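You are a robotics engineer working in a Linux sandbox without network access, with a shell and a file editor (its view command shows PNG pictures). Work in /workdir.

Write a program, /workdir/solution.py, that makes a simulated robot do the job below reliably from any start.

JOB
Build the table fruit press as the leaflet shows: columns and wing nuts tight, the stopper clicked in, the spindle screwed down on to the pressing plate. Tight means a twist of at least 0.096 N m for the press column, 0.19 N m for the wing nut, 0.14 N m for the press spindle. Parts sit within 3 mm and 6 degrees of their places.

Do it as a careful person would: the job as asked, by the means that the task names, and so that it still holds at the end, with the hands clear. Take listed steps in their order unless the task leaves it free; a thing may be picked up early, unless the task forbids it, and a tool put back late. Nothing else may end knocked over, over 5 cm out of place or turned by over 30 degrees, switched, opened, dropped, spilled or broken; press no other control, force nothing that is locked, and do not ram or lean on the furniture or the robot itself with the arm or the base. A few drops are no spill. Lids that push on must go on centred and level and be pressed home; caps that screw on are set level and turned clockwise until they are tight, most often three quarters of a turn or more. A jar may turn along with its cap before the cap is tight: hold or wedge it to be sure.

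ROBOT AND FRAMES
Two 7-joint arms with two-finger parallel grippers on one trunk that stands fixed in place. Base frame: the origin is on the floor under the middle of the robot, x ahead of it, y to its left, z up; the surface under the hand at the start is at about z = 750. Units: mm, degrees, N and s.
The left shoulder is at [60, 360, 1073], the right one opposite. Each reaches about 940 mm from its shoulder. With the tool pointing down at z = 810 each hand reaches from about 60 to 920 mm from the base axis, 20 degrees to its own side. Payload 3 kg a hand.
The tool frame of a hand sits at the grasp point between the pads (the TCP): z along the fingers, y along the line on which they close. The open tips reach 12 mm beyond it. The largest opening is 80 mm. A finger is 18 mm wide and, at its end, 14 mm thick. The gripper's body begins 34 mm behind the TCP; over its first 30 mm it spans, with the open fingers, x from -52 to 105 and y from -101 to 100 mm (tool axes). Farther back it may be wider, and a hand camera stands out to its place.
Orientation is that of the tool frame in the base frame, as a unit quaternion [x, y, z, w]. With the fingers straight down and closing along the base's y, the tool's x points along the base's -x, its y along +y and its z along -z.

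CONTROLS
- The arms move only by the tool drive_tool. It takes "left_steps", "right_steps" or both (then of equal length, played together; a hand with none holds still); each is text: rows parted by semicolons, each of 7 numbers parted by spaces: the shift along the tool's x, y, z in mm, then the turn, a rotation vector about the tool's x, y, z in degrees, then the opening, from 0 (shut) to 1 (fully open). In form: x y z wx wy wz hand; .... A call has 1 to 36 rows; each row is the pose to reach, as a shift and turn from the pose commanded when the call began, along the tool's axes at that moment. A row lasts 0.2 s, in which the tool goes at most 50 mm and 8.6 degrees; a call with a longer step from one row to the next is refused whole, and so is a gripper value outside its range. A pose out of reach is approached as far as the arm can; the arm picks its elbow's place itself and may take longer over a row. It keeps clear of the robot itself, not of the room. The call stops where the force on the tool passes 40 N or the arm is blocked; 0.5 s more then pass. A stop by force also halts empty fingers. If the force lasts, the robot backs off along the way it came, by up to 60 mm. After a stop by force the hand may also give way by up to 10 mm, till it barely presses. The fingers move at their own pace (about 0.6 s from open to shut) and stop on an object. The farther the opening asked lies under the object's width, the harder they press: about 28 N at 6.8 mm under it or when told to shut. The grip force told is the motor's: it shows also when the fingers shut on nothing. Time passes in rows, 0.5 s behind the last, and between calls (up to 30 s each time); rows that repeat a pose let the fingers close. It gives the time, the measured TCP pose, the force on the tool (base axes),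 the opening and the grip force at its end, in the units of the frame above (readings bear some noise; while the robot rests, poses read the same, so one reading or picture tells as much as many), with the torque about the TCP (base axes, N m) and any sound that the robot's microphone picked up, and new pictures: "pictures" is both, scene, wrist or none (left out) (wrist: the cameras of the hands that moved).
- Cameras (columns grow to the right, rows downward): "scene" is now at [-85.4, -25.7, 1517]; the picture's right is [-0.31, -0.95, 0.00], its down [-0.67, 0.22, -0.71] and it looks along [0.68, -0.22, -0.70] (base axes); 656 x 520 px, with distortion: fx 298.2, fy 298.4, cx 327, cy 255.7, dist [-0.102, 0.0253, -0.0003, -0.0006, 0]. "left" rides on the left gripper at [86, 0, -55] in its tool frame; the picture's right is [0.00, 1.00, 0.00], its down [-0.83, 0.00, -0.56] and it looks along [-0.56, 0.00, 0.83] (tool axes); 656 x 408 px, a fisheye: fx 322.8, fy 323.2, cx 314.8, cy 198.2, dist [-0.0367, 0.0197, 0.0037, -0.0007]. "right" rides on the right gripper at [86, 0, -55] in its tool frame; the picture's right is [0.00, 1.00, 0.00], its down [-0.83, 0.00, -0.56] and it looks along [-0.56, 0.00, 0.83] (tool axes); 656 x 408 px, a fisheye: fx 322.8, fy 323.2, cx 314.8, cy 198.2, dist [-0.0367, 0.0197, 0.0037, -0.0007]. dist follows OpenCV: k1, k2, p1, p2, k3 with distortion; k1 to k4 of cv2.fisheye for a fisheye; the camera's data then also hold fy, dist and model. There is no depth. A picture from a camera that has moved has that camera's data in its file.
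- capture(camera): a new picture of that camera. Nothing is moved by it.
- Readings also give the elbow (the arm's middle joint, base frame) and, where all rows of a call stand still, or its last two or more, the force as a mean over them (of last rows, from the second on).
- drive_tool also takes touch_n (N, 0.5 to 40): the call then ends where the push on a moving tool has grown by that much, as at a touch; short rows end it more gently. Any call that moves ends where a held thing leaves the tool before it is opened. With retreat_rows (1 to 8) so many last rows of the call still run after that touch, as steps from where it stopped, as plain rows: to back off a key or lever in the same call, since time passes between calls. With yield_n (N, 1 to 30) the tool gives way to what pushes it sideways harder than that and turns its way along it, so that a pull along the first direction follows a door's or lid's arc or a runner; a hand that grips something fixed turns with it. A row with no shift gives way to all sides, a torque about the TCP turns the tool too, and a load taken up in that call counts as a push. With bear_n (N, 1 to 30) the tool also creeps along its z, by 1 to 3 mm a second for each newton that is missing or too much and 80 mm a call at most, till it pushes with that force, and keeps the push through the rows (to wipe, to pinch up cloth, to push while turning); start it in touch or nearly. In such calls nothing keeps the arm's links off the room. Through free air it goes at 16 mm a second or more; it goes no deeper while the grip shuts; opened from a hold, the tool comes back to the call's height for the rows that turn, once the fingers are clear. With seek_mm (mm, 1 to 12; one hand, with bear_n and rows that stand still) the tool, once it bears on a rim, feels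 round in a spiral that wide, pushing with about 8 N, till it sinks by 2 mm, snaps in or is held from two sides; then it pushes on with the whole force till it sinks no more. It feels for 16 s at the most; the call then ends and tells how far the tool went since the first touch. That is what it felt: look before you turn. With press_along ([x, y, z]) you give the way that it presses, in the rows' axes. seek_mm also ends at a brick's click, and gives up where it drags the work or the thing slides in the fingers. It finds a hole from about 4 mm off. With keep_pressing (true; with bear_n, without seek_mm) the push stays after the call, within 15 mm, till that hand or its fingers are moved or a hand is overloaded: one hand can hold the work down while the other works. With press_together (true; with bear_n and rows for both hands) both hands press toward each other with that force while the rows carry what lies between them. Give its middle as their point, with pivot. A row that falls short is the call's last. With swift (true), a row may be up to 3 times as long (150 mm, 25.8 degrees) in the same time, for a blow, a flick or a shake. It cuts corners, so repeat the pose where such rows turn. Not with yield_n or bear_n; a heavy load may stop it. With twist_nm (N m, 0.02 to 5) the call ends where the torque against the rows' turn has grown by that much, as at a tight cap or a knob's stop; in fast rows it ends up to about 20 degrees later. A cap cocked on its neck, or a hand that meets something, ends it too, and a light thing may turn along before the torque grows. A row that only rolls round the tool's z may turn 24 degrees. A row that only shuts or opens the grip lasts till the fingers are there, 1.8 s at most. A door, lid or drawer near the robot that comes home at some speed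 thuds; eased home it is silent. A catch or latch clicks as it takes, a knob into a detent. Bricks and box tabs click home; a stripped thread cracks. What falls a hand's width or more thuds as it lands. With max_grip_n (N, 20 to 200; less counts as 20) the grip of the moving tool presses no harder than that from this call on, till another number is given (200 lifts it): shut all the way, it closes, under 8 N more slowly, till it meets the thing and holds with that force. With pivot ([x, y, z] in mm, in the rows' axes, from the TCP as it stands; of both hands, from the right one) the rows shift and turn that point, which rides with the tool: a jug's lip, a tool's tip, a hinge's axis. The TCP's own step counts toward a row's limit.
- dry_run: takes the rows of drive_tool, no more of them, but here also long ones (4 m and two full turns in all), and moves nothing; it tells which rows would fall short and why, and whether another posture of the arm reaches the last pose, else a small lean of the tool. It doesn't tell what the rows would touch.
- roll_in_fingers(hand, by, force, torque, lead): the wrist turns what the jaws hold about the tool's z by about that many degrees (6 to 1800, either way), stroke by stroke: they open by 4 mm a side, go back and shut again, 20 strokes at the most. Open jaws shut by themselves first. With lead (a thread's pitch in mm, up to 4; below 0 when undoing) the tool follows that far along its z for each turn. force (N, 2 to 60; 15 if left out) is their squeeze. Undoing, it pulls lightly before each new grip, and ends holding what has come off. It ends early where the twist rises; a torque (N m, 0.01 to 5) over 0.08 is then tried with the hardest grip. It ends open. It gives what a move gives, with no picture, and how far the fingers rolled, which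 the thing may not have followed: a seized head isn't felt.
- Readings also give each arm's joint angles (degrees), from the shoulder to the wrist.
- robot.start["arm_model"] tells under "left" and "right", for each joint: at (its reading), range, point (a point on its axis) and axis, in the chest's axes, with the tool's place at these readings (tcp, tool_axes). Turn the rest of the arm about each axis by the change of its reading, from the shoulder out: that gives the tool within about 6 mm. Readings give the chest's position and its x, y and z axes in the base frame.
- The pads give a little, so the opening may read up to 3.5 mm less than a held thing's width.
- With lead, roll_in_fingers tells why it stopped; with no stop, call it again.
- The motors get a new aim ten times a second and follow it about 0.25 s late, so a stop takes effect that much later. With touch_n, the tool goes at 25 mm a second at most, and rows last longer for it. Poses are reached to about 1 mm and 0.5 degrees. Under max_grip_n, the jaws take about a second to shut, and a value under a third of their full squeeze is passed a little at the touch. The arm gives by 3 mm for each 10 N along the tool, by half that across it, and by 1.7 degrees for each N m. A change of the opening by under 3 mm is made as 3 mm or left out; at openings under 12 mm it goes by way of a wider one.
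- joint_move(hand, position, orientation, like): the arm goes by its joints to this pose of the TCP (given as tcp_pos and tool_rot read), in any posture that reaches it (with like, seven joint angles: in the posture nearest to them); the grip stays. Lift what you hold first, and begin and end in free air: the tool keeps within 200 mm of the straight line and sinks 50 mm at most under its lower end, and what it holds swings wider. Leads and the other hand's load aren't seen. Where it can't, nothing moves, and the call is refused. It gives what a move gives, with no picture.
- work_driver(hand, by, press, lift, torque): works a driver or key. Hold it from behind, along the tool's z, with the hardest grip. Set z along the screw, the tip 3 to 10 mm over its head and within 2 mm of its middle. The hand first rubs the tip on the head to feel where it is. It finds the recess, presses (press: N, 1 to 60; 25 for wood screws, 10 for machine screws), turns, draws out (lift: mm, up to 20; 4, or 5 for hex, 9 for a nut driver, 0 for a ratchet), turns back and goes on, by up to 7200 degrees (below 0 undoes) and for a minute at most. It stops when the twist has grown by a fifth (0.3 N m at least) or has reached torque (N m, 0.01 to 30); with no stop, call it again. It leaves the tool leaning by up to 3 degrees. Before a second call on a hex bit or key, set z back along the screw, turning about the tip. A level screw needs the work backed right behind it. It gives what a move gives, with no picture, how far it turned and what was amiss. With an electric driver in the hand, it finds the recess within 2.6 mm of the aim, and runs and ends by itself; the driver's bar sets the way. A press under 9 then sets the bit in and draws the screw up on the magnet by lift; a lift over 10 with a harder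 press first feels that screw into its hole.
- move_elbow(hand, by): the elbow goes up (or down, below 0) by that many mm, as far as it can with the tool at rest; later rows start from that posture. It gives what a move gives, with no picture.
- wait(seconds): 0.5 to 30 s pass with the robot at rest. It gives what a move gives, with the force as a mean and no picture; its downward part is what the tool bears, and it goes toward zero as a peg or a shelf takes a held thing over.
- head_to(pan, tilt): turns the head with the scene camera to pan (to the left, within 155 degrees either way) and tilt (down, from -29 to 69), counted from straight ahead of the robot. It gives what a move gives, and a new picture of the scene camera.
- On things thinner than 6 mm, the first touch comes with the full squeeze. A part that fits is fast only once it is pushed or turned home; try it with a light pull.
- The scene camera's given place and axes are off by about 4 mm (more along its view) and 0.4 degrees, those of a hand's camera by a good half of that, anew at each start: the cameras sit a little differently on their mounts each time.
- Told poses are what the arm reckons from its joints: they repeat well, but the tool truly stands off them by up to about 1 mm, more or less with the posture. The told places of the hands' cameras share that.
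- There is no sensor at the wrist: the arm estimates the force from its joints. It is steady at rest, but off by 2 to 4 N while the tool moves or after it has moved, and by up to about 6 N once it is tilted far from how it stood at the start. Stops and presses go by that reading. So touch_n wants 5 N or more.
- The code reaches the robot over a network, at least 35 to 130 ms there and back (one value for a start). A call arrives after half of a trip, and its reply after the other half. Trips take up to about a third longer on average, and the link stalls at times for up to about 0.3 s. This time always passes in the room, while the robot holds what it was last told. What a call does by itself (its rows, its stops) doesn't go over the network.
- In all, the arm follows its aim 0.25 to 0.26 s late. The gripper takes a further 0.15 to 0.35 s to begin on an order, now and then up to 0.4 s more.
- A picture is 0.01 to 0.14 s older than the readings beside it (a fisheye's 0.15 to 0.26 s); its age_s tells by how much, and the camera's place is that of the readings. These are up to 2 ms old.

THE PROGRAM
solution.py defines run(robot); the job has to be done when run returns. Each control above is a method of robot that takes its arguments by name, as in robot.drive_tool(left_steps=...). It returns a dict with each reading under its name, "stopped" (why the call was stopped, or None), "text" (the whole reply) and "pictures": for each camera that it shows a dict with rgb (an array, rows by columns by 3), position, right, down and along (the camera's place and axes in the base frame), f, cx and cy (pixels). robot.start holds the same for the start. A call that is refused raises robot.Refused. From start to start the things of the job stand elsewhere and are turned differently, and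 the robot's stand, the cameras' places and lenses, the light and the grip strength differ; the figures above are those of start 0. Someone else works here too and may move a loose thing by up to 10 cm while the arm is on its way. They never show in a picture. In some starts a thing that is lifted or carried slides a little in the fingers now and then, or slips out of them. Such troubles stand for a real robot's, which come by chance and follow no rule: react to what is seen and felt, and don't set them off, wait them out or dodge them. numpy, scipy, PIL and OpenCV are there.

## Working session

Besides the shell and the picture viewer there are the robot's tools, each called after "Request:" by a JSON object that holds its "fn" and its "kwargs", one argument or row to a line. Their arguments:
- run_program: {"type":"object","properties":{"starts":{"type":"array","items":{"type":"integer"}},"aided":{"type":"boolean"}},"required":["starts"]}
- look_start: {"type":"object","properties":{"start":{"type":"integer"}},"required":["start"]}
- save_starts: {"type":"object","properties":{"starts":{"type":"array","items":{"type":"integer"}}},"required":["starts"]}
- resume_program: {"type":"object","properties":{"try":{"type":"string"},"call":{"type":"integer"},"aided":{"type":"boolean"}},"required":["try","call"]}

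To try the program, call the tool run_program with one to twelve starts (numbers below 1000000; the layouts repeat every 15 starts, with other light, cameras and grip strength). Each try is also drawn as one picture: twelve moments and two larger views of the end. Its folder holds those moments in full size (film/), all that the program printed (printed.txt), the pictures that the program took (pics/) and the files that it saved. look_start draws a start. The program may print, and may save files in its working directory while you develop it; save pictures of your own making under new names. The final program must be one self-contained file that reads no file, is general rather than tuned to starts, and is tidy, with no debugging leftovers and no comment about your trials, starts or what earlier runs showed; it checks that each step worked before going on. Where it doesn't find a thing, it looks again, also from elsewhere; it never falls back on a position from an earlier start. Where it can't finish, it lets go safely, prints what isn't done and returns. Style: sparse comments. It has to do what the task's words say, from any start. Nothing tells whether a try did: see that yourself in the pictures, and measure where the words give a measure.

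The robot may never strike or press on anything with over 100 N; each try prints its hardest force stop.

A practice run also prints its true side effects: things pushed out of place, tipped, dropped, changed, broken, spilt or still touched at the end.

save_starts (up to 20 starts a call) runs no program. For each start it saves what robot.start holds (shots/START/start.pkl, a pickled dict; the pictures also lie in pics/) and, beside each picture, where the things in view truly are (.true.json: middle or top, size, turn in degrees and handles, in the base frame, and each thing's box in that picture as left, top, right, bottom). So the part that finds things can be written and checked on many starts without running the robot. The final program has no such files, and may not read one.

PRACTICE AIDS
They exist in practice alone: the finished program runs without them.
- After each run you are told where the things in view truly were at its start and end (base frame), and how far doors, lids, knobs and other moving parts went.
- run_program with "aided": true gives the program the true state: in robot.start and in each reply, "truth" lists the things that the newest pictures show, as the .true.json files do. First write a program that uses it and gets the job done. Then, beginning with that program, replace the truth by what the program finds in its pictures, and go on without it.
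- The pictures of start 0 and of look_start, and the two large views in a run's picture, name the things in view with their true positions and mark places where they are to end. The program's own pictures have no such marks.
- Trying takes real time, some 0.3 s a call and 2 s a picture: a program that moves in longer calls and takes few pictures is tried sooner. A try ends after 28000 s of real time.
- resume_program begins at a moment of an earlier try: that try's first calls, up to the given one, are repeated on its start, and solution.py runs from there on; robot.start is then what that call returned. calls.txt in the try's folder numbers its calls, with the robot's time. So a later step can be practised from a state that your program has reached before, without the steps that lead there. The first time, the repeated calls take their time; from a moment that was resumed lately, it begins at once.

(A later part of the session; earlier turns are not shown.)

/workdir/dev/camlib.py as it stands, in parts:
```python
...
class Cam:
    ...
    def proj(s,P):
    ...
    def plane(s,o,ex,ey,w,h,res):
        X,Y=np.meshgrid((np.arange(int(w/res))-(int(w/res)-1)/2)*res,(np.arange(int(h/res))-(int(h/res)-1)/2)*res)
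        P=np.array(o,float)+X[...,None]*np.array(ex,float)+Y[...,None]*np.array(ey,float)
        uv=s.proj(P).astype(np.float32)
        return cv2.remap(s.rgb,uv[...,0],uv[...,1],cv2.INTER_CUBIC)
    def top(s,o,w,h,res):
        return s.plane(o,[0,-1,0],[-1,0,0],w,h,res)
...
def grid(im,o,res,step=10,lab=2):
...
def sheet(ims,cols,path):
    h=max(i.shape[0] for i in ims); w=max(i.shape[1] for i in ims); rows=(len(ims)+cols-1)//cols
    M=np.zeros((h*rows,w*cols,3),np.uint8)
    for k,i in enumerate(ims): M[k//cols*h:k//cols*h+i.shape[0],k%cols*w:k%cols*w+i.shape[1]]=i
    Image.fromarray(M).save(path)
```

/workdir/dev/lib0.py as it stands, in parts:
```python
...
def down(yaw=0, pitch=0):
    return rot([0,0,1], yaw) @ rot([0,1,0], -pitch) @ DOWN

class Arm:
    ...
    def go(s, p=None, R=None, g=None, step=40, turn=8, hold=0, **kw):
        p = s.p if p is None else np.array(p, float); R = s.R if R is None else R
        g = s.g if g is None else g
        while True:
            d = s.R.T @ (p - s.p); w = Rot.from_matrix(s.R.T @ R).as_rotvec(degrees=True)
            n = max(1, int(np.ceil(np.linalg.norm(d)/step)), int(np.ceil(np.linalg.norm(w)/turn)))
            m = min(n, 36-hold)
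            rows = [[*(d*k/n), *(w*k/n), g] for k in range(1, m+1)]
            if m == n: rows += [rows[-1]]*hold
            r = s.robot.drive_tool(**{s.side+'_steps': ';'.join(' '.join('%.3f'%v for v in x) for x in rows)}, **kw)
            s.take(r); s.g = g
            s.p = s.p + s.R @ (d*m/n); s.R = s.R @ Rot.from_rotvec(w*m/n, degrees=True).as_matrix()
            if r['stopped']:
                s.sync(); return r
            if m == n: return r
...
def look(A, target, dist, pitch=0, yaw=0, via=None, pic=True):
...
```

View /workdir/v.png

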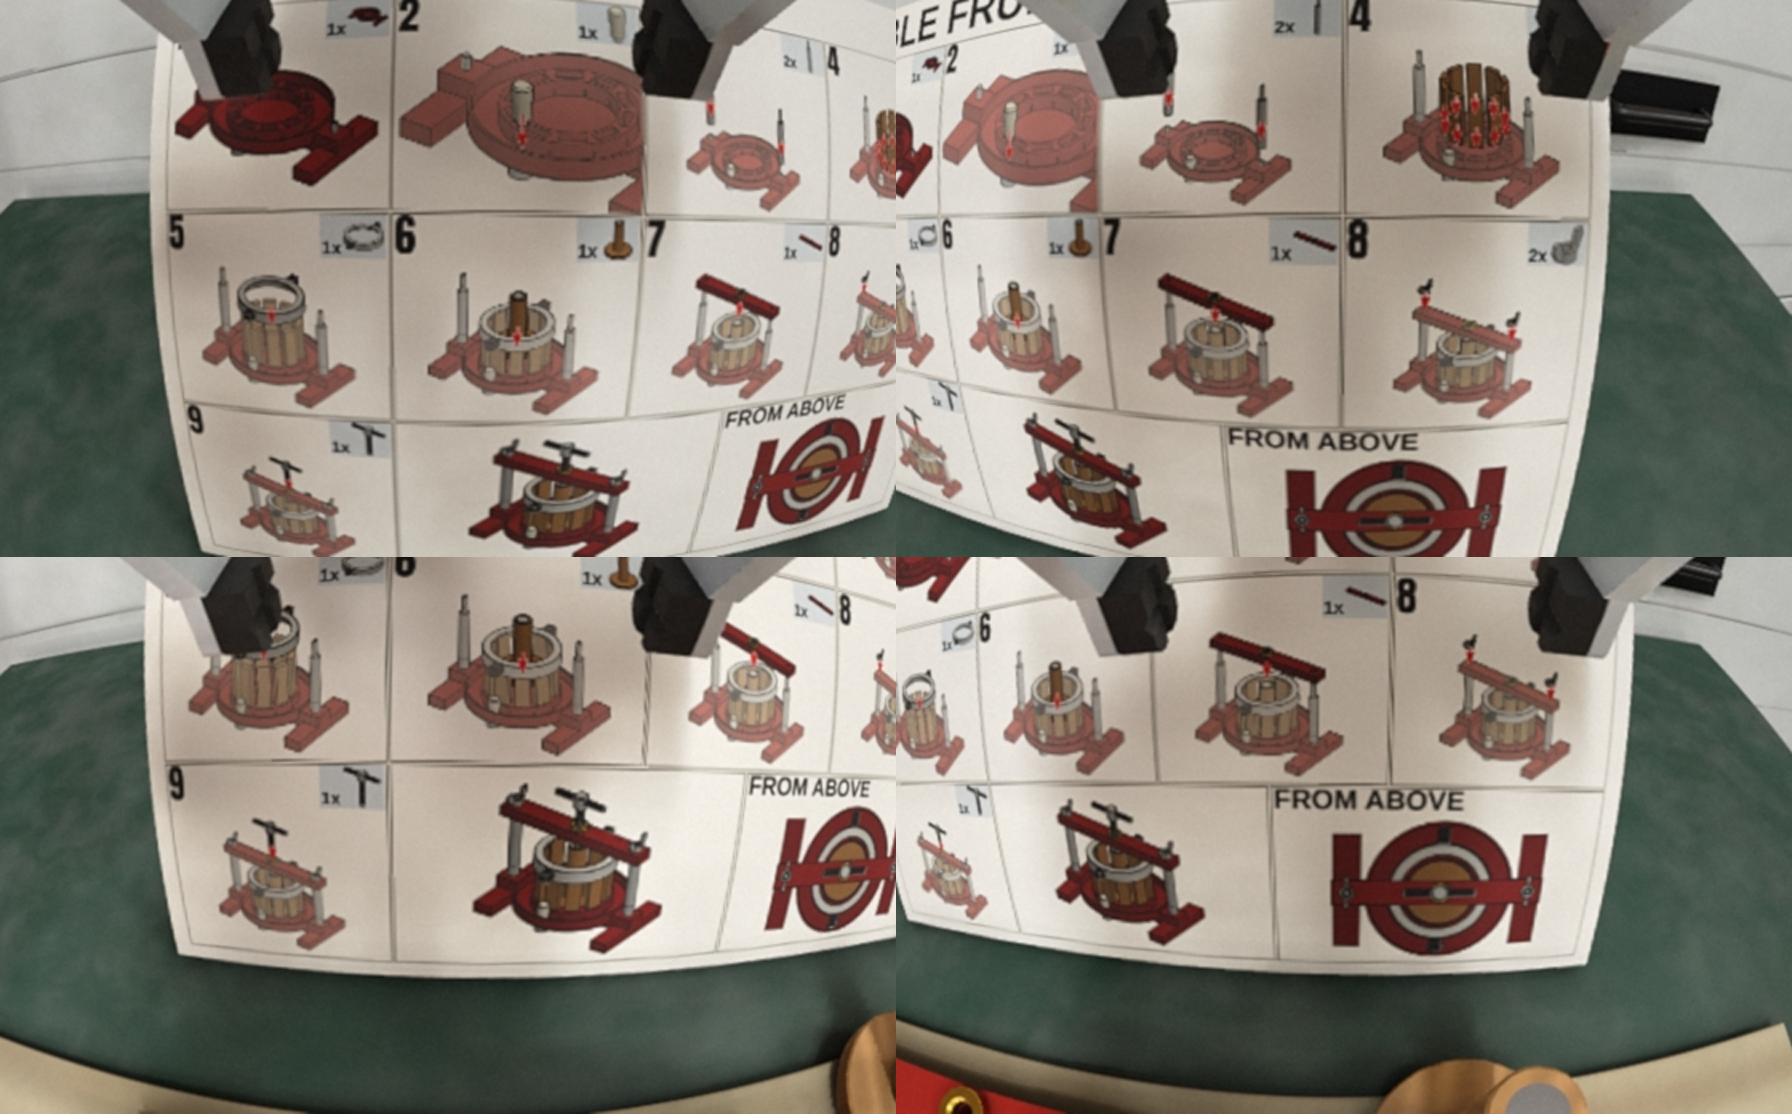

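View /workdir/v2.png

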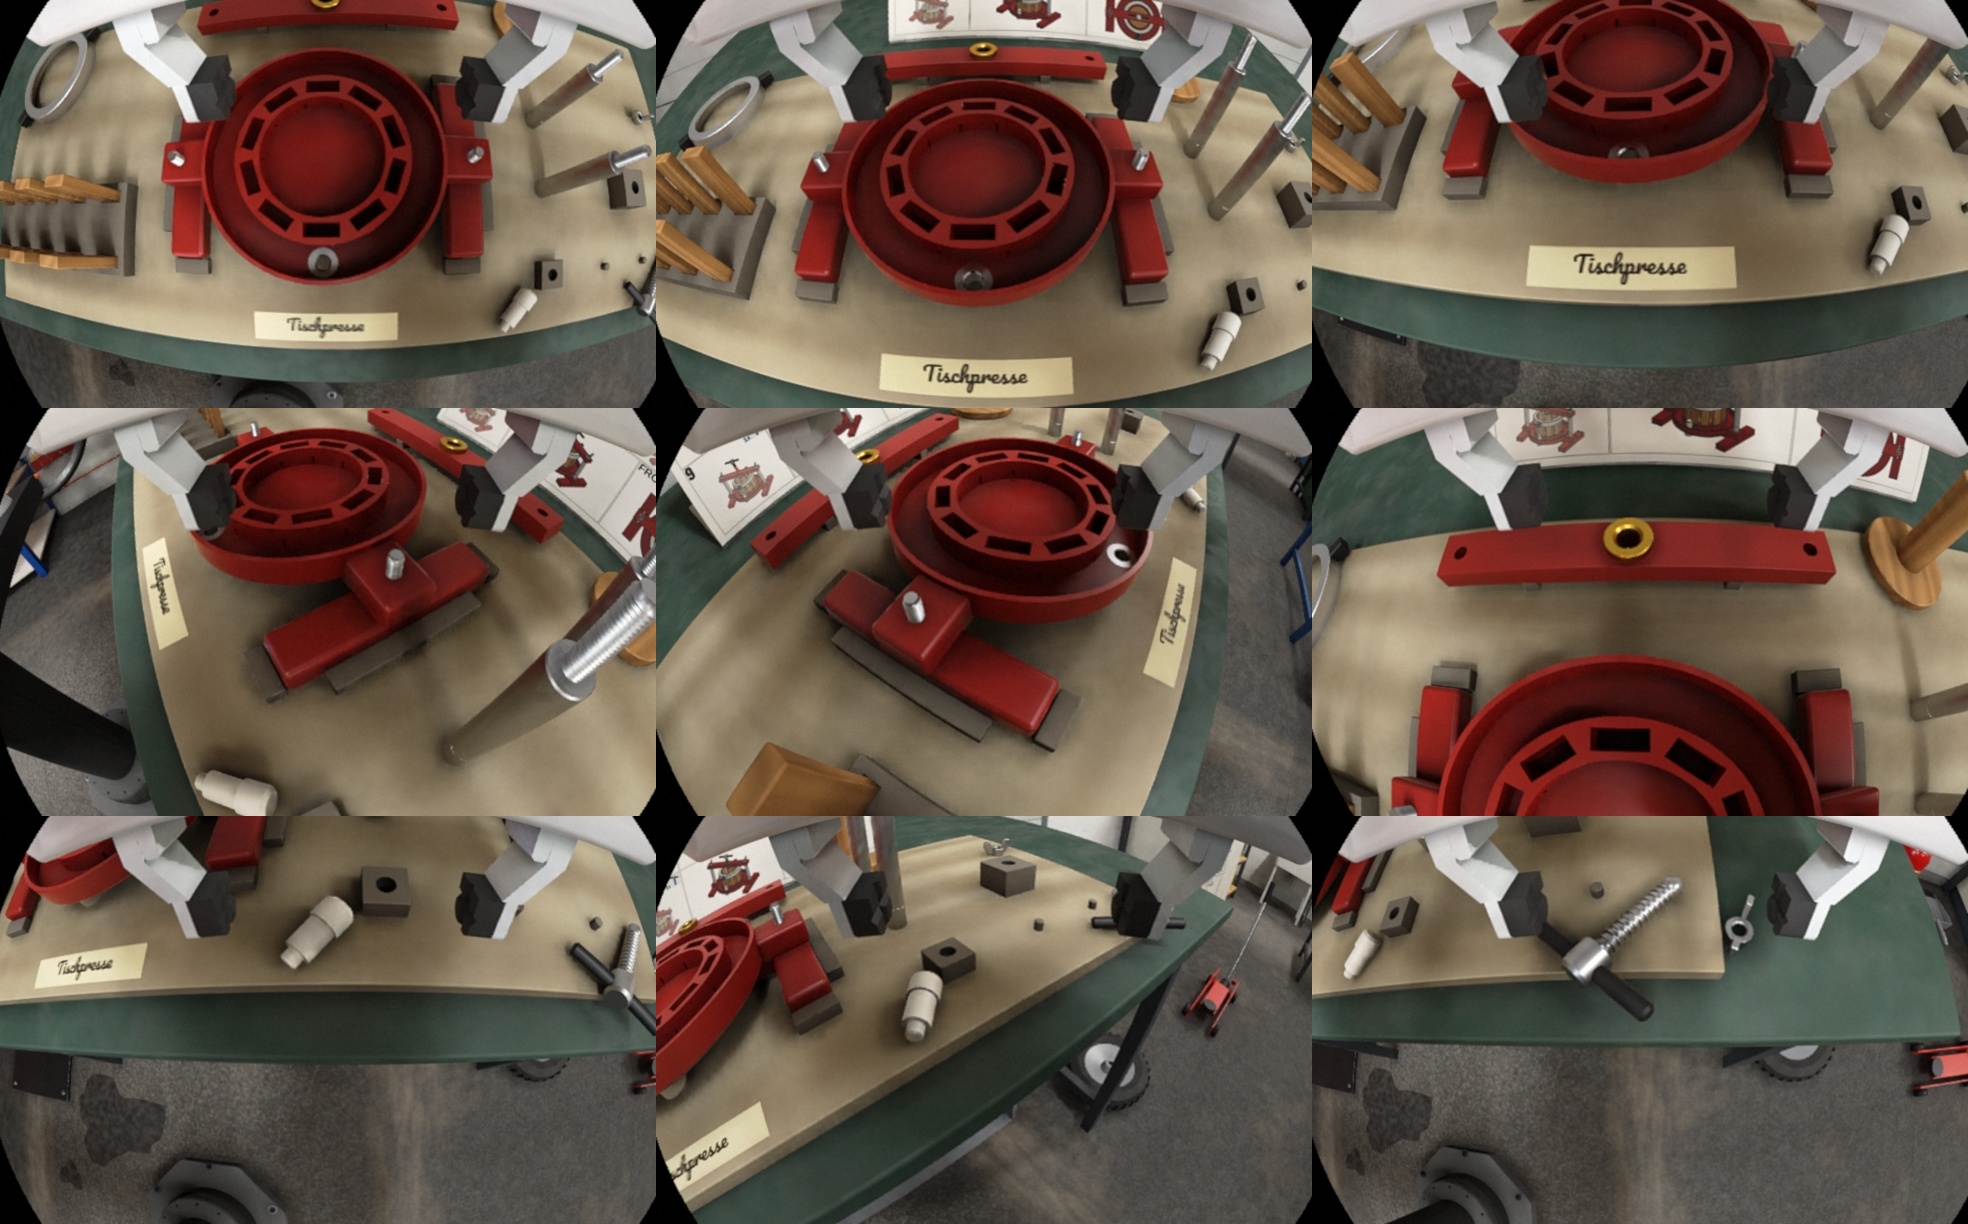

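View /workdir/v3.png

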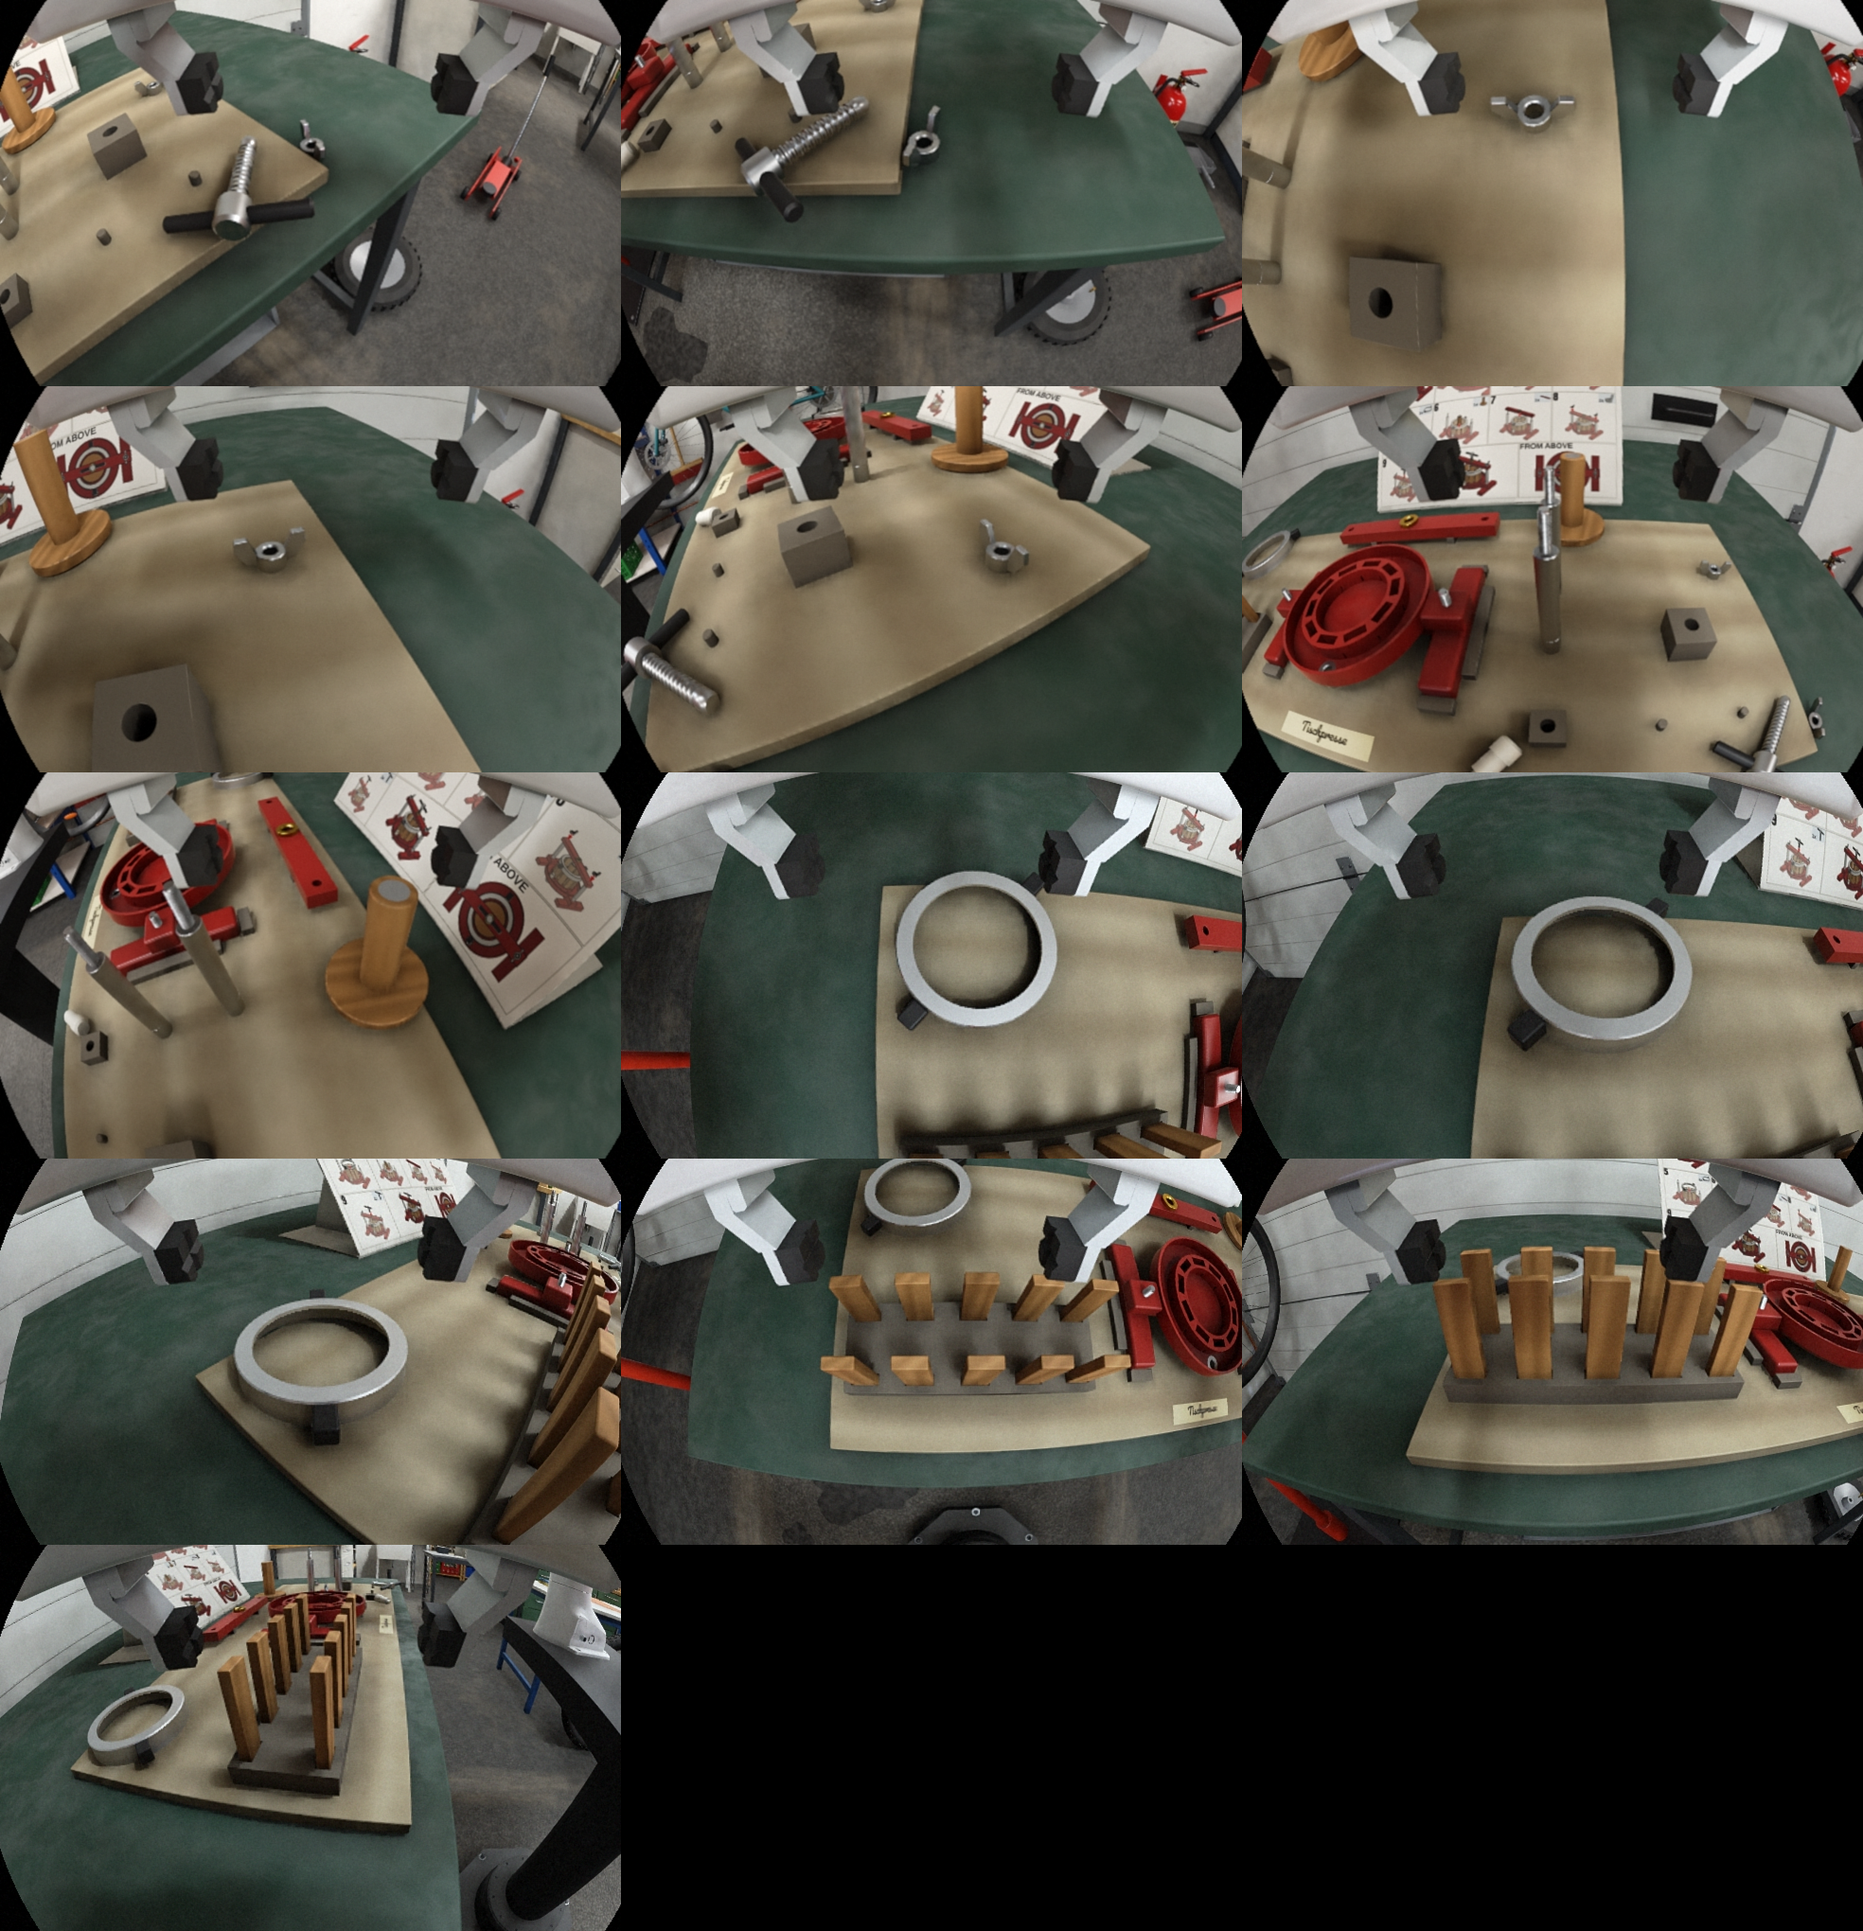

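```bash
cd /workdir
cd dev; python3 -c "
from camlib import *
P='../runs/003_start0/pics/'
cs=[Cam(P+n+'_right.png') for n in ['011','012','017','021']]
for z in np.arange(790,812,1.):
    o=[640,-210,z]
    ims=[c.top(o,130,130,0.5)[...,0].astype(np.float32) for c in cs]
    ims=[i-cv2.GaussianBlur(i,(0,0),5) for i in ims]
    Y,X=np.mgrid[:260,:260]; r=np.hypot(X-129.5,Y-129.5)*.5; m=(r>42)&(r<62)
    print(z,[round(float(np.corrcoef(ims[0][m],i[m])[0,1]),2) for i in ims[1:]])
"

```

```text
790.0 [-0.08, -0.01, 0.06]
791.0 [-0.08, -0.0, 0.06]
792.0 [-0.08, 0.03, 0.04]
793.0 [-0.07, 0.07, 0.01]
794.0 [-0.06, 0.09, -0.03]
795.0 [-0.03, 0.07, -0.07]
796.0 [0.03, 0.01, -0.1]
797.0 [0.11, -0.08, -0.11]
798.0 [0.23, -0.13, -0.12]
799.0 [0.38, -0.13, -0.1]
800.0 [0.55, -0.12, -0.03]
801.0 [0.71, -0.1, 0.11]
802.0 [0.85, 0.06, 0.29]
803.0 [0.93, 0.4, 0.41]
804.0 [0.94, 0.74, 0.35]
805.0 [0.87, 0.77, 0.16]
806.0 [0.73, 0.45, -0.01]
807.0 [0.57, 0.08, -0.1]
808.0 [0.4, -0.11, -0.13]
809.0 [0.26, -0.14, -0.13]
810.0 [0.15, -0.09, -0.1]
811.0 [0.06, -0.04, -0.03]
```

```bash
cd /workdir/dev; python3 -c "
from camlib import *
P='../runs/003_start0/pics/'
cs=[Cam(P+n+'_right.png') for n in ['011','012']]
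o=[640,-210,804]
ims=[grid(np.clip(c.top(o,260,200,0.28)*1.4,0,255).astype(np.uint8),o,0.28,10,2) for c in cs]
sheet(ims,2,'../v.png')
"

```

```text
(no output)
```

View /workdir/v.png

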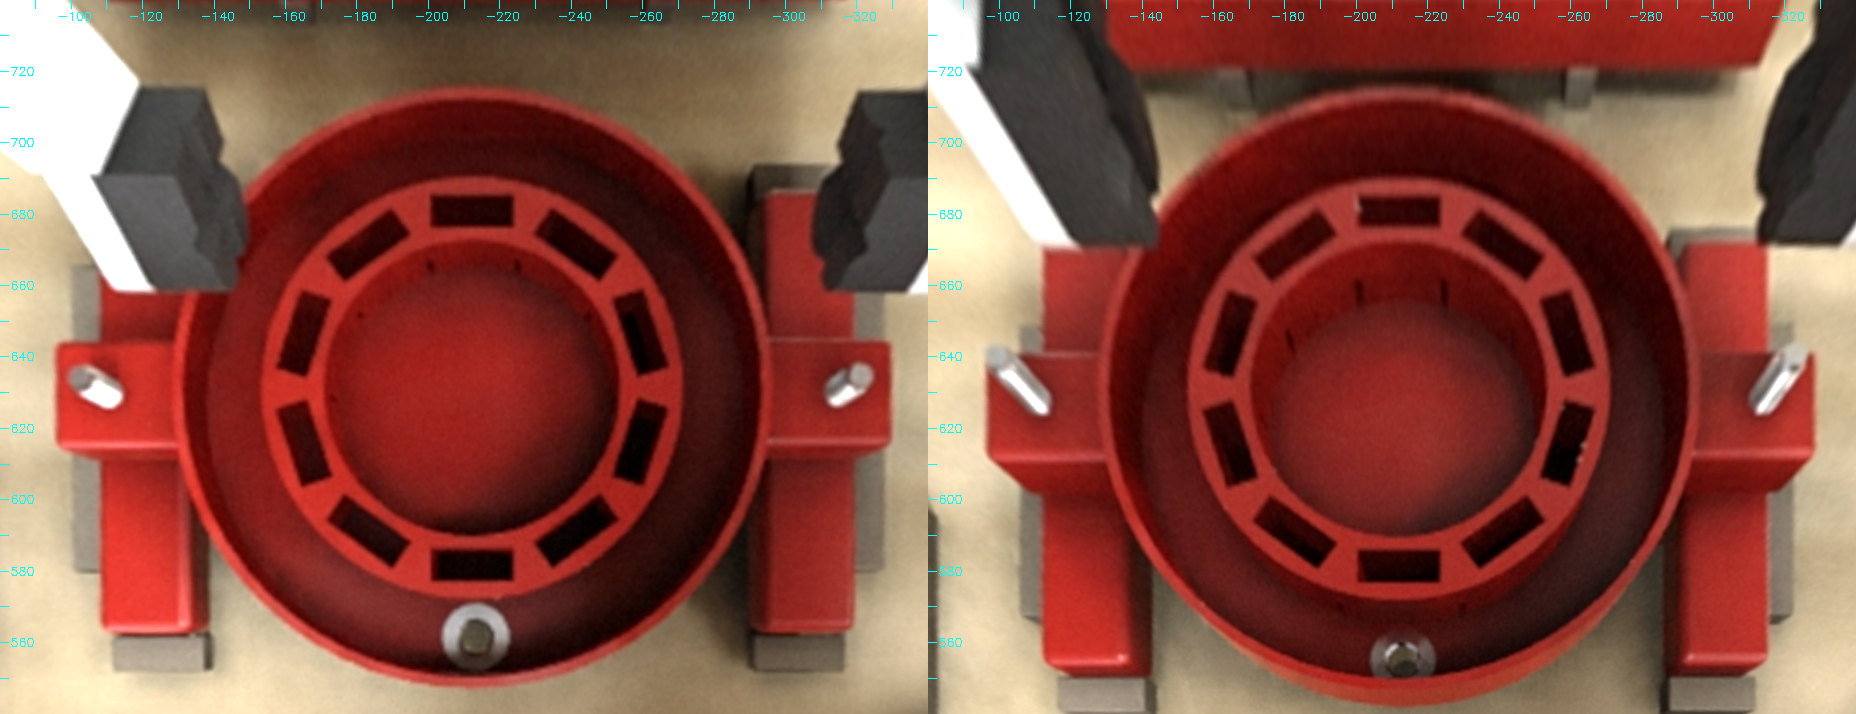

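```bash
cd /workdir; python3 - <<'EOF'
s=open('dev/lib0.py').read()
s=s.replace("            if r['stopped']:\n","            if r['stopped'] or np.linalg.norm(s.p-s.mp)>6:\n                print('  resync', r['stopped'], np.round(s.p), s.mp)\n")
open('dev/lib0.py','w').write(s)
EOF
cat dev/lib0.py > solution.py; cat >> solution.py <<'EOF'
def run(robot):
    L, R = Arm(robot,'left'), Arm(robot,'right')
    R.go([520,-200,1020],down(0),g=0.3)
    r=look(L,[520,-200,1050],270,45,-90)
    print(r.keys())
    for yaw in (0,90,-45,-90):
        r=R.go(None,down(yaw),hold=2); print(yaw,R.mp,r['right_tool_rot'],R.q)
        r=robot.capture(camera='left')
    print(r.keys(), r['text'])
    print(robot.dry_run(right_steps='0 0 0 0 0 0 1; -500 0 0 0 0 0 1'))
    R.go(None,down(0))
    R.go([520,-400,1020])
    L.go([500,300,1100],down(0))
    for A,sg in ((R,1),(L,-1)):
        for yaw,pitch,dist in [(0,0,230),(0,-20,220),(0,15,200),(60,0,200),(-60,0,200),(-90,-10,230),(90,-10,230)]:
            look(A,[630,-210,804],dist,pitch,yaw)
        A.go([500,-400*sg,1100],down(0))
EOF
```

```text
(no output)
```

Request:
{"fn": "run_program", "kwargs": {
  "starts": [0]
}}

```text
start 0: the program ran to its end; ended at 73 s after 30 calls; force stops 0; side effects: none; picture: runs/004_start0/film.png
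truly, at the start (base frame, mm): basket slat middle [552.0, 162.0, 808.0], turned 0.0 degrees; basket slat middle [552.0, 116.0, 808.0], turned 0.0 degrees; basket slat middle [552.0, 70.0, 808.0], turned 0.0 degrees; basket slat middle [552.0, 24.0, 808.0], turned 0.0 degrees; basket slat middle [552.0, -22.0, 808.0], turned 0.0 degrees; basket slat middle [608.0, 162.0, 808.0], turned 0.0 degrees; basket slat middle [608.0, 116.0, 808.0], turned 0.0 degrees; basket slat middle [608.0, 70.0, 808.0], turned 0.0 degrees; basket slat middle [608.0, 24.0, 808.0], turned 0.0 degrees; basket slat middle [608.0, -22.0, 808.0], turned 0.0 degrees; basket hoop middle [763.0, 124.0, 771.0], turned -133.0 degrees; pressing plate middle [792.0, -420.0, 811.0], turned -8.0 degrees; cross bar middle [780.0, -210.0, 783.0], turned -90.0 degrees; drain stopper middle [513.0, -365.0, 770.0], turned -148.0 degrees; press column middle [615.0, -400.0, 825.0], turned -90.0 degrees; press column middle [680.0, -400.0, 825.0], turned -90.0 degrees
truly, at the end (base frame, mm): basket slat middle [552.0, 162.0, 808.0], turned 0.0 degrees; basket slat middle [552.0, 116.0, 808.0], turned 0.0 degrees; basket slat middle [552.0, 70.0, 808.0], turned 0.0 degrees; basket slat middle [552.0, 24.0, 808.0], turned 0.0 degrees; basket slat middle [552.0, -22.0, 808.0], turned 0.0 degrees; basket slat middle [608.0, 162.0, 808.0], turned 0.0 degrees; basket slat middle [608.0, 116.0, 808.0], turned 0.0 degrees; basket slat middle [608.0, 70.0, 808.0], turned 0.0 degrees; basket slat middle [608.0, 24.0, 808.0], turned 0.0 degrees; basket slat middle [608.0, -22.0, 808.0], turned 0.0 degrees; basket hoop middle [763.0, 124.0, 771.0], turned -133.0 degrees; pressing plate middle [792.0, -420.0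, 811.0], turned -8.0 degrees; cross bar middle [780.0, -210.0, 783.0], turned -90.0 degrees; drain stopper middle [513.0, -365.0, 770.0], turned -148.0 degrees; press column middle [615.0, -400.0, 825.0], turned -90.0 degrees; press column middle [680.0, -400.0, 825.0], turned -90.0 degrees
ue', 'right_finger_gap', 'right_gripper_force', 'right_joint angles', 'right_elbow', "left joints allow a turn about the tool's z of", 'chest position', 'chest axes', 'head pan, tilt', 'pictures'])
0 [ 520.2 -200.4 1019.9] [0.002, 1.0, -0.001, 0.001] [9.1, -6.9, 10.0, 134.5, 1.3, 52.2, 18.3]
90 [ 520.2 -200.5 1019.9] [0.708, -0.706, 0.0, 0.0] [14.1, -6.8, 5.0, 134.5, 0.7, 52.2, -71.5]
-45 [ 520.2 -200.7 1019.7] [0.383, 0.924, -0.002, 0.002] [6.4, -6.9, 12.6, 134.5, 1.6, 52.2, 63.0]
-90 [ 520.1 -200.7 1020. ] [0.708, 0.707, 0.001, 0.0] [3.8, -7.1, 15.0, 134.6, 2.4, 52.2, 107.4]
dict_keys(['stopped', 'text', 'taken', 'pictures']) taken
{'stopped': None, 'text': 'every row is in reach', 'every row is in reach': '', 'pictures': {}}
look [630, -210, 804] [ 587. -210.  939.] [ 586.4 -210.1  938.9] None [9.0, 10.2, 6.9, 126.7, -1.5, 43.3, 17.0]
look [630, -210, 804] [ 638. -210.  936.] [ 637.8 -210.3  936. ] None [7.4, 28.1, 6.7, 97.3, 1.7, 74.2, 13.0]
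look [630, -210, 804] [ 576. -210.  904.] [ 575.1 -210.2  903.7] None [13.1, 9.5, 2.3, 139.6, -14.7, 16.7, 28.8]
look [630, -210, 804] [ 617. -233.  914.] [ 616.7 -232.9  913.9] None [-0.8, 16.5, 13.8, 122.5, -6.1, 41.5, -42.8]
look [630, -210, 804] [ 617. -187.  914.] [ 616.1 -186.9  914.2] None [18.4, 17.7, -1.1, 119.9, 0.4, 42.5, 77.0]
look [630, -210, 804] [ 630. -191.  945.] [ 630.1 -190.6  944.9] None [16.5, 15.8, -1.9, 118.1, 14.5, 44.6, 94.4]
look [630, -210, 804] [ 630. -229.  945.] [ 629.7 -229.3  944.4] None [1.8, 16.9, 14.1, 115.9, -17.6, 51.9, -63.2]
look [630, -210, 804] [ 587. -210.  939.] [ 586.7 -210.5  939.3] None [35.5, 53.8, 21.0, 58.0, -18.0, 71.0, 54.4]
  resync None [ 638. -210.  936.] [ 602.1 -208.9  938. ]
look [630, -210, 804] [ 638. -210.  936.] [ 602.1 -208.9  938. ] None [39.9, 69.0, 18.3, 28.5, -12.2, 88.3, 48.2]
look [630, -210, 804] [ 576. -210.  904.] [ 575.9 -210.1  904. ] None [42.9, 45.8, 9.3, 77.8, -24.0, 49.2, 63.4]
look [630, -210, 804] [ 617. -233.  914.] [ 612.1 -229.7  913.3] None [46.0, 70.9, 4.2, 28.2, -5.7, 80.5, 101.9]
look [630, -210, 804] [ 617. -187.  914.] [ 617.2 -184.   913.4] None [33.8, 55.1, 18.9, 59.3, -18.5, 67.5, -14.5]
  resync None [ 630. -191.  945.] [ 625.2 -187.8  936.4]
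look [630, -210, 804] [ 630. -191.  945.] [ 625.2 -187.8  936.4] None [41.8, 70.1, 15.3, 26.1, -21.3, 89.5, -40.1]
  resync None [ 630. -229.  945.] [ 623.4 -186.9  936.2]
look [630, -210, 804] [ 630. -229.  945.] [ 623.4 -186.9  936.2] None [41.9, 70.1, 15.2, 26.2, -20.8, 89.9, -36.1]
```

```bash
cd /workdir; head -c 1500 runs/004_start0/printed.txt; ls runs/004_start0/pics | grep png | tr '\n' ' '; cd dev; python3 -c "
from camlib import *
import glob
fs=sorted(f for f in glob.glob('../runs/004_start0/pics/*left.png') if '000_' not in f)[1:5]
ims=[]
for f in (fs[0],fs[1]):
    c=Cam(f)
    im=c.plane([520,-200,1080],[-1,0,0],[0,0,-1],280,200,0.32)
    h,w=im.shape[:2]
    for d in range(-120,121,20):
        u=int(w/2-d/.32); cv2.line(im,(u,h-10),(u,h),(255,255,0)); cv2.putText(im,str(d),(u-10,h-14),0,.4,(255,0,0))
    for z in range(-20,160,10):
        v=int(h/2-(z-60)/.32); cv2.line(im,(0,v),(10,v),(255,255,0)); cv2.putText(im,str(z),(12,v+4),0,.4,(255,0,0))
    ims.append(im)
sheet(ims,2,'../v.png')
"

```

```text
look [520, -200, 1050] [ 520.  -34. 1122.] [ 520.3  -34.8 1122.6] None [28.0, -1.5, 5.8, 121.6, 55.2, 45.9, -91.2]
dict_keys(['stopped', 'text', 'time', 'left_tcp_pos', 'left_tool_rot', 'left_ft_force', 'left_mean force', 'left_ft_torque', 'left_finger_gap', 'left_gripper_force', 'left_joint angles', 'left_elbow', 'right_tcp_pos', 'right_tool_rot', 'right_ft_force', 'right_mean force', 'right_ft_torque', 'right_finger_gap', 'right_gripper_force', 'right_joint angles', 'right_elbow', "left joints allow a turn about the tool's z of", 'chest position', 'chest axes', 'head pan, tilt', 'pictures'])
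0 [ 520.2 -200.4 1019.9] [0.002, 1.0, -0.001, 0.001] [9.1, -6.9, 10.0, 134.5, 1.3, 52.2, 18.3]
90 [ 520.2 -200.5 1019.9] [0.708, -0.706, 0.0, 0.0] [14.1, -6.8, 5.0, 134.5, 0.7, 52.2, -71.5]
-45 [ 520.2 -200.7 1019.7] [0.383, 0.924, -0.002, 0.002] [6.4, -6.9, 12.6, 134.5, 1.6, 52.2, 63.0]
-90 [ 520.1 -200.7 1020. ] [0.708, 0.707, 0.001, 0.0] [3.8, -7.1, 15.0, 134.6, 2.4, 52.2, 107.4]
dict_keys(['stopped', 'text', 'taken', 'pictures']) taken
{'stopped': None, 'text': 'every row is in reach', 'every row is in reach': '', 'pictures': {}}
look [630, -210, 804] [ 587. -210.  939.] [ 586.4 -210.1  938.9] None [9.0, 10.2, 6.9, 126.7, -1.5, 43.3, 17.0]
look [630, -210, 804] [ 638. -210.  936.] [ 637.8 -210.3  936. ] None [7.4, 28.1, 6.7, 97.3, 1.7, 74.2, 13.0]
look [630, -210, 804] [ 576. -210.  904.] [ 575.1 -210.2  903.7] None [13.1, 9.5, 2.3, 139.6, -14.7, 16.7, 28.8]
look [630, -210, 804] [ 000_left.png 000_right.png 000_scene.png 002_left.png 005_left.png 008_left.png 010_left.png 013_left.png 019_right.png 021_right.png 022_right.png 023_right.png 025_right.png 026_right.png 028_right.png 031_left.png 033_left.png 034_left.png 035_left.png 037_left.png 038_left.png 040_left.png 
```

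View /workdir/v.png

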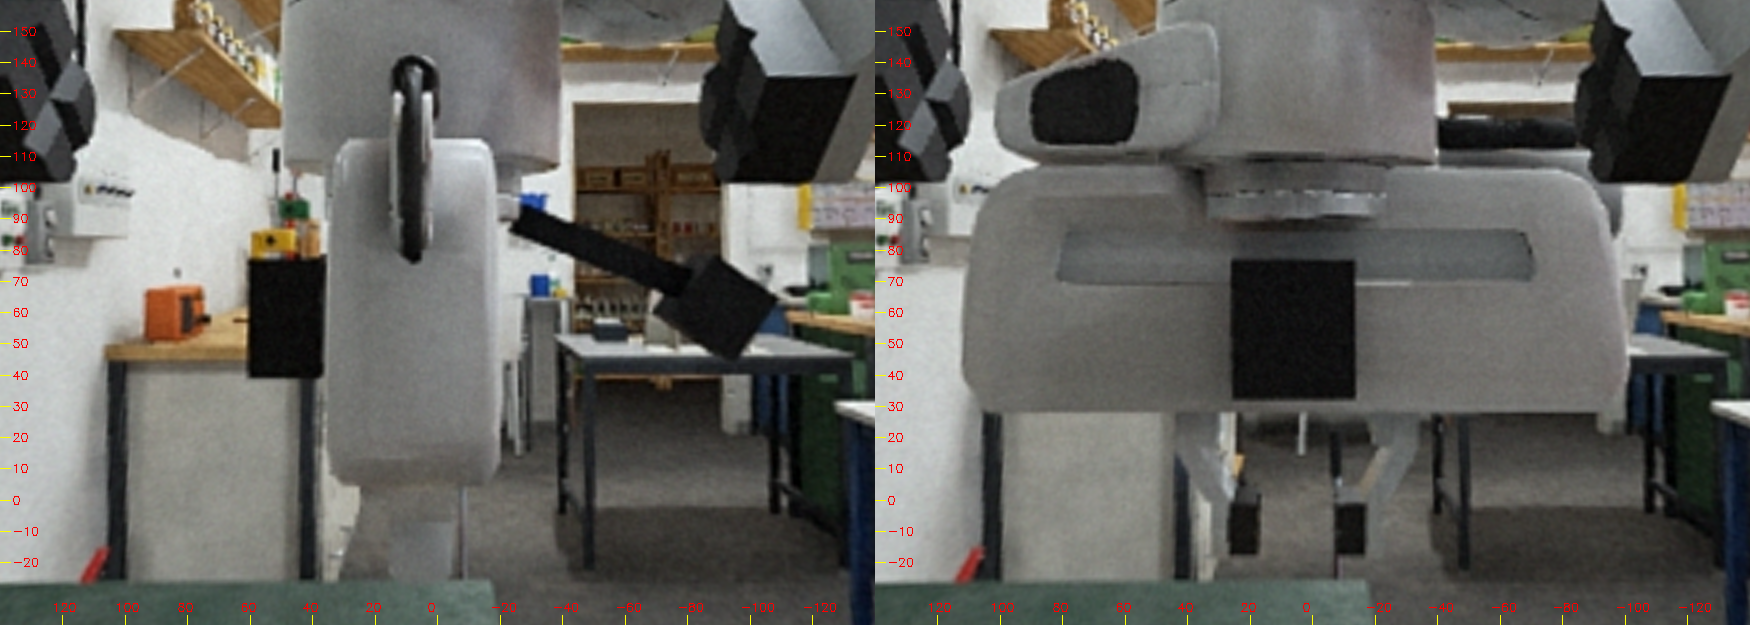

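```bash
cd /workdir
cd dev; cat > calib_try.py <<'EOF'
from camlib import *
from scipy.spatial.transform import Rotation as Rot
from scipy.optimize import least_squares
from scipy.ndimage import map_coordinates, gaussian_filter1d
import sys,glob
def rz(a): 
    a=np.radians(a); return np.array([[np.cos(a),-np.sin(a),0],[np.sin(a),np.cos(a),0],[0,0,1]])
def pockets(r,a,b):
    P=[];T=[]
    for k in range(10):
        R=rz(36*k)
        for s in (-7,-3.5,0,3.5,7):
            P+= [R@[r+a,s,0],R@[r-a,s,0]]; T+=[R@[0,1,0],R@[0,-1,0]]
        for s in (-2,2):
            P+= [R@[r+s,b,0],R@[r+s,-b,0]]; T+=[R@[-1,0,0],R@[1,0,0]]
    return np.array(P),np.array(T,float)
def circ(r,z,n,sg=1):
    a=np.arange(n)*2*np.pi/n
    return np.c_[r*np.cos(a),r*np.sin(a),a*0+z], sg*np.c_[-np.sin(a),np.cos(a),a*0]
def fix(c,x):
    if not hasattr(c,'p0'): c.p0,c.R0=c.p.copy(),c.R.copy()
    c.p=c.p0+c.R0@x[:3]; c.R=c.R0@Rot.from_rotvec(x[3:6],degrees=True).as_matrix()
def search(c,P,T,rng):
    u=c.proj(P); t=c.proj(P+T*.1)-u; t/=np.linalg.norm(t,axis=1)[:,None]; n=np.c_[-t[:,1],t[:,0]]
    s=np.arange(-rng-1,rng+1.01,.25)
    ch=c.rgb[...,0].astype(np.float32)-c.rgb[...,1]*0.5
    pr=0
    for k in (-1,0,1):
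        g=u[:,None]+n[:,None]*s[None,:,None]+k*t[:,None]
        pr=pr+map_coordinates(ch,[g[...,1],g[...,0]],order=1)/3
    d=gaussian_filter1d(pr,3,axis=1,order=1)*4
    i=np.argmax(d[:,4:-4],1)+4; r=np.arange(len(i)); a,b,cc=d[r,i-1],d[r,i],d[r,i+1]
    off=s[i]+.25*np.clip((a-cc)/(2*(a-2*b+cc)-1e-9),-1,1)
    ok=(b>8)&(i>4)&(i<len(s)-5)
    return u+n*off[:,None],n,ok
def run(fs,x0,free):
    cs=[Cam(f) for f in fs]; x=x0.copy()
    def model(x):
        P,T=pockets(*x[10:13]); R=rz(x[9]); return P@R.T+x[6:9],T@R.T
    for rng in (8,6,4,3,2,2):
        P,T=model(x); obs=[]
        for c in cs: fix(c,x); obs.append(search(c,P,T,rng))
        def res(y):
            z=x.copy(); z[free]=y; P,_=model(z); out=[]
            for c,(q,n,ok) in zip(cs,obs):
                fix(c,z); out.append(((c.proj(P)-q)*n).sum(1)[ok])
            return np.concatenate(out+[z[:3]/3*.3,z[3:6]/.3*.3])
        s=least_squares(res,x[free],loss='soft_l1',f_scale=.3); x[free]=s.x
    print(np.round(x,2),'rms',np.round(np.sqrt(np.median(s.fun**2))*1.48,3),[o[2].sum() for o in obs])
    for c,(q,n,ok) in zip(cs,obs):
        fix(c,x)
        def r1(y):
            z=x.copy(); z[6:10]+=y; return ((c.proj(model(z)[0])-q)*n).sum(1)[ok]
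        s=least_squares(r1,np.zeros(4),loss='soft_l1',f_scale=.3); print('   ',np.round(s.x,2),np.round(np.sqrt(np.median(s.fun**2))*1.48,3))
    return x
if __name__=='__main__':
  np.set_printoptions(suppress=True,linewidth=200)
  x0=np.array([0,0,0,0,0,0,630,-210,804,0,49.7,4.8,11.8])
  fs=sorted(glob.glob('../runs/004_start0/pics/0[123]*right.png'))
  run(fs,x0,list(range(13)))
  run(fs+['../runs/003_start0/pics/%s_right.png'%n for n in ('011','012','017','021')],x0,list(range(13)))
  fs=sorted(glob.glob('../runs/004_start0/pics/0[34]*left.png'))
  x=x0.copy(); x[:3]=[-3,-3,0]
  run(fs,x,list(range(13)))
EOF
python3 calib_try.py
```

```text
[  -0.14   -2.69   -1.45   -0.19    0.6    -0.51  629.97 -209.84  802.41    0.71   50.18    4.53   11.58] rms 0.171 [np.int64(140), np.int64(140), np.int64(140), np.int64(140), np.int64(140), np.int64(140), np.int64(140)]
    [ 0.08 -0.05 -0.01  0.03] 0.137
    [ 0.11 -0.08  0.13 -0.06] 0.124
    [0.01 0.1  0.03 0.11] 0.163
    [ 0.01  0.04 -0.02  0.01] 0.102
    [-0.04  0.04 -0.01  0.  ] 0.146
    [-0.08  0.04 -0.11 -0.05] 0.141
    [-0.13 -0.13 -0.03 -0.03] 0.144
[   0.56   -2.51   -0.72   -0.16    0.42   -0.12  629.96 -209.87  802.49    0.26   50.02    4.51   11.54] rms 0.218 [np.int64(140), np.int64(140), np.int64(140), np.int64(140), np.int64(140), np.int64(140), np.int64(140), np.int64(140), np.int64(140), np.int64(129), np.int64(140)]
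    [ 0.11 -0.1  -0.08  0.04] 0.132
    [ 0.15 -0.11  0.05 -0.01] 0.12
    [ 0.14  0.17 -0.09  0.08] 0.149
    [ 0.04  0.16 -0.16  0.02] 0.113
    [ 0.05  0.01 -0.14  0.02] 0.155
    [-0.14  0.05 -0.17 -0.02] 0.148
    [-0.04 -0.1  -0.09 -0.  ] 0.154
    [-0.09 -0.09  0.31 -0.04] 0.129
    [-0.15  0.1   0.2  -0.  ] 0.176
    [-0.26 -0.33  0.11  0.05] 0.213
    [-0.03 -0.01  0.12 -0.08] 0.266
[  -2.77    0.63    5.42   -0.62   -0.53    0.84  629.87 -210.11  802.04   -0.86   49.11    4.54   11.43] rms 0.34 [np.int64(140), np.int64(140), np.int64(140), np.int64(140), np.int64(140), np.int64(140), np.int64(140)]
    [-0.39 -0.4  -0.03 -0.03] 0.148
    [0.24 0.65 0.48 0.07] 0.135
    [ 0.03 -0.08 -0.04 -0.04] 0.166
    [-0.03  0.   -0.   -0.06] 0.148
    [ 0.13 -0.14  0.09  0.05] 0.135
    [-0.16  0.05 -0.89  0.13] 0.12
    [0.03 0.03 0.22 0.04] 0.13
```

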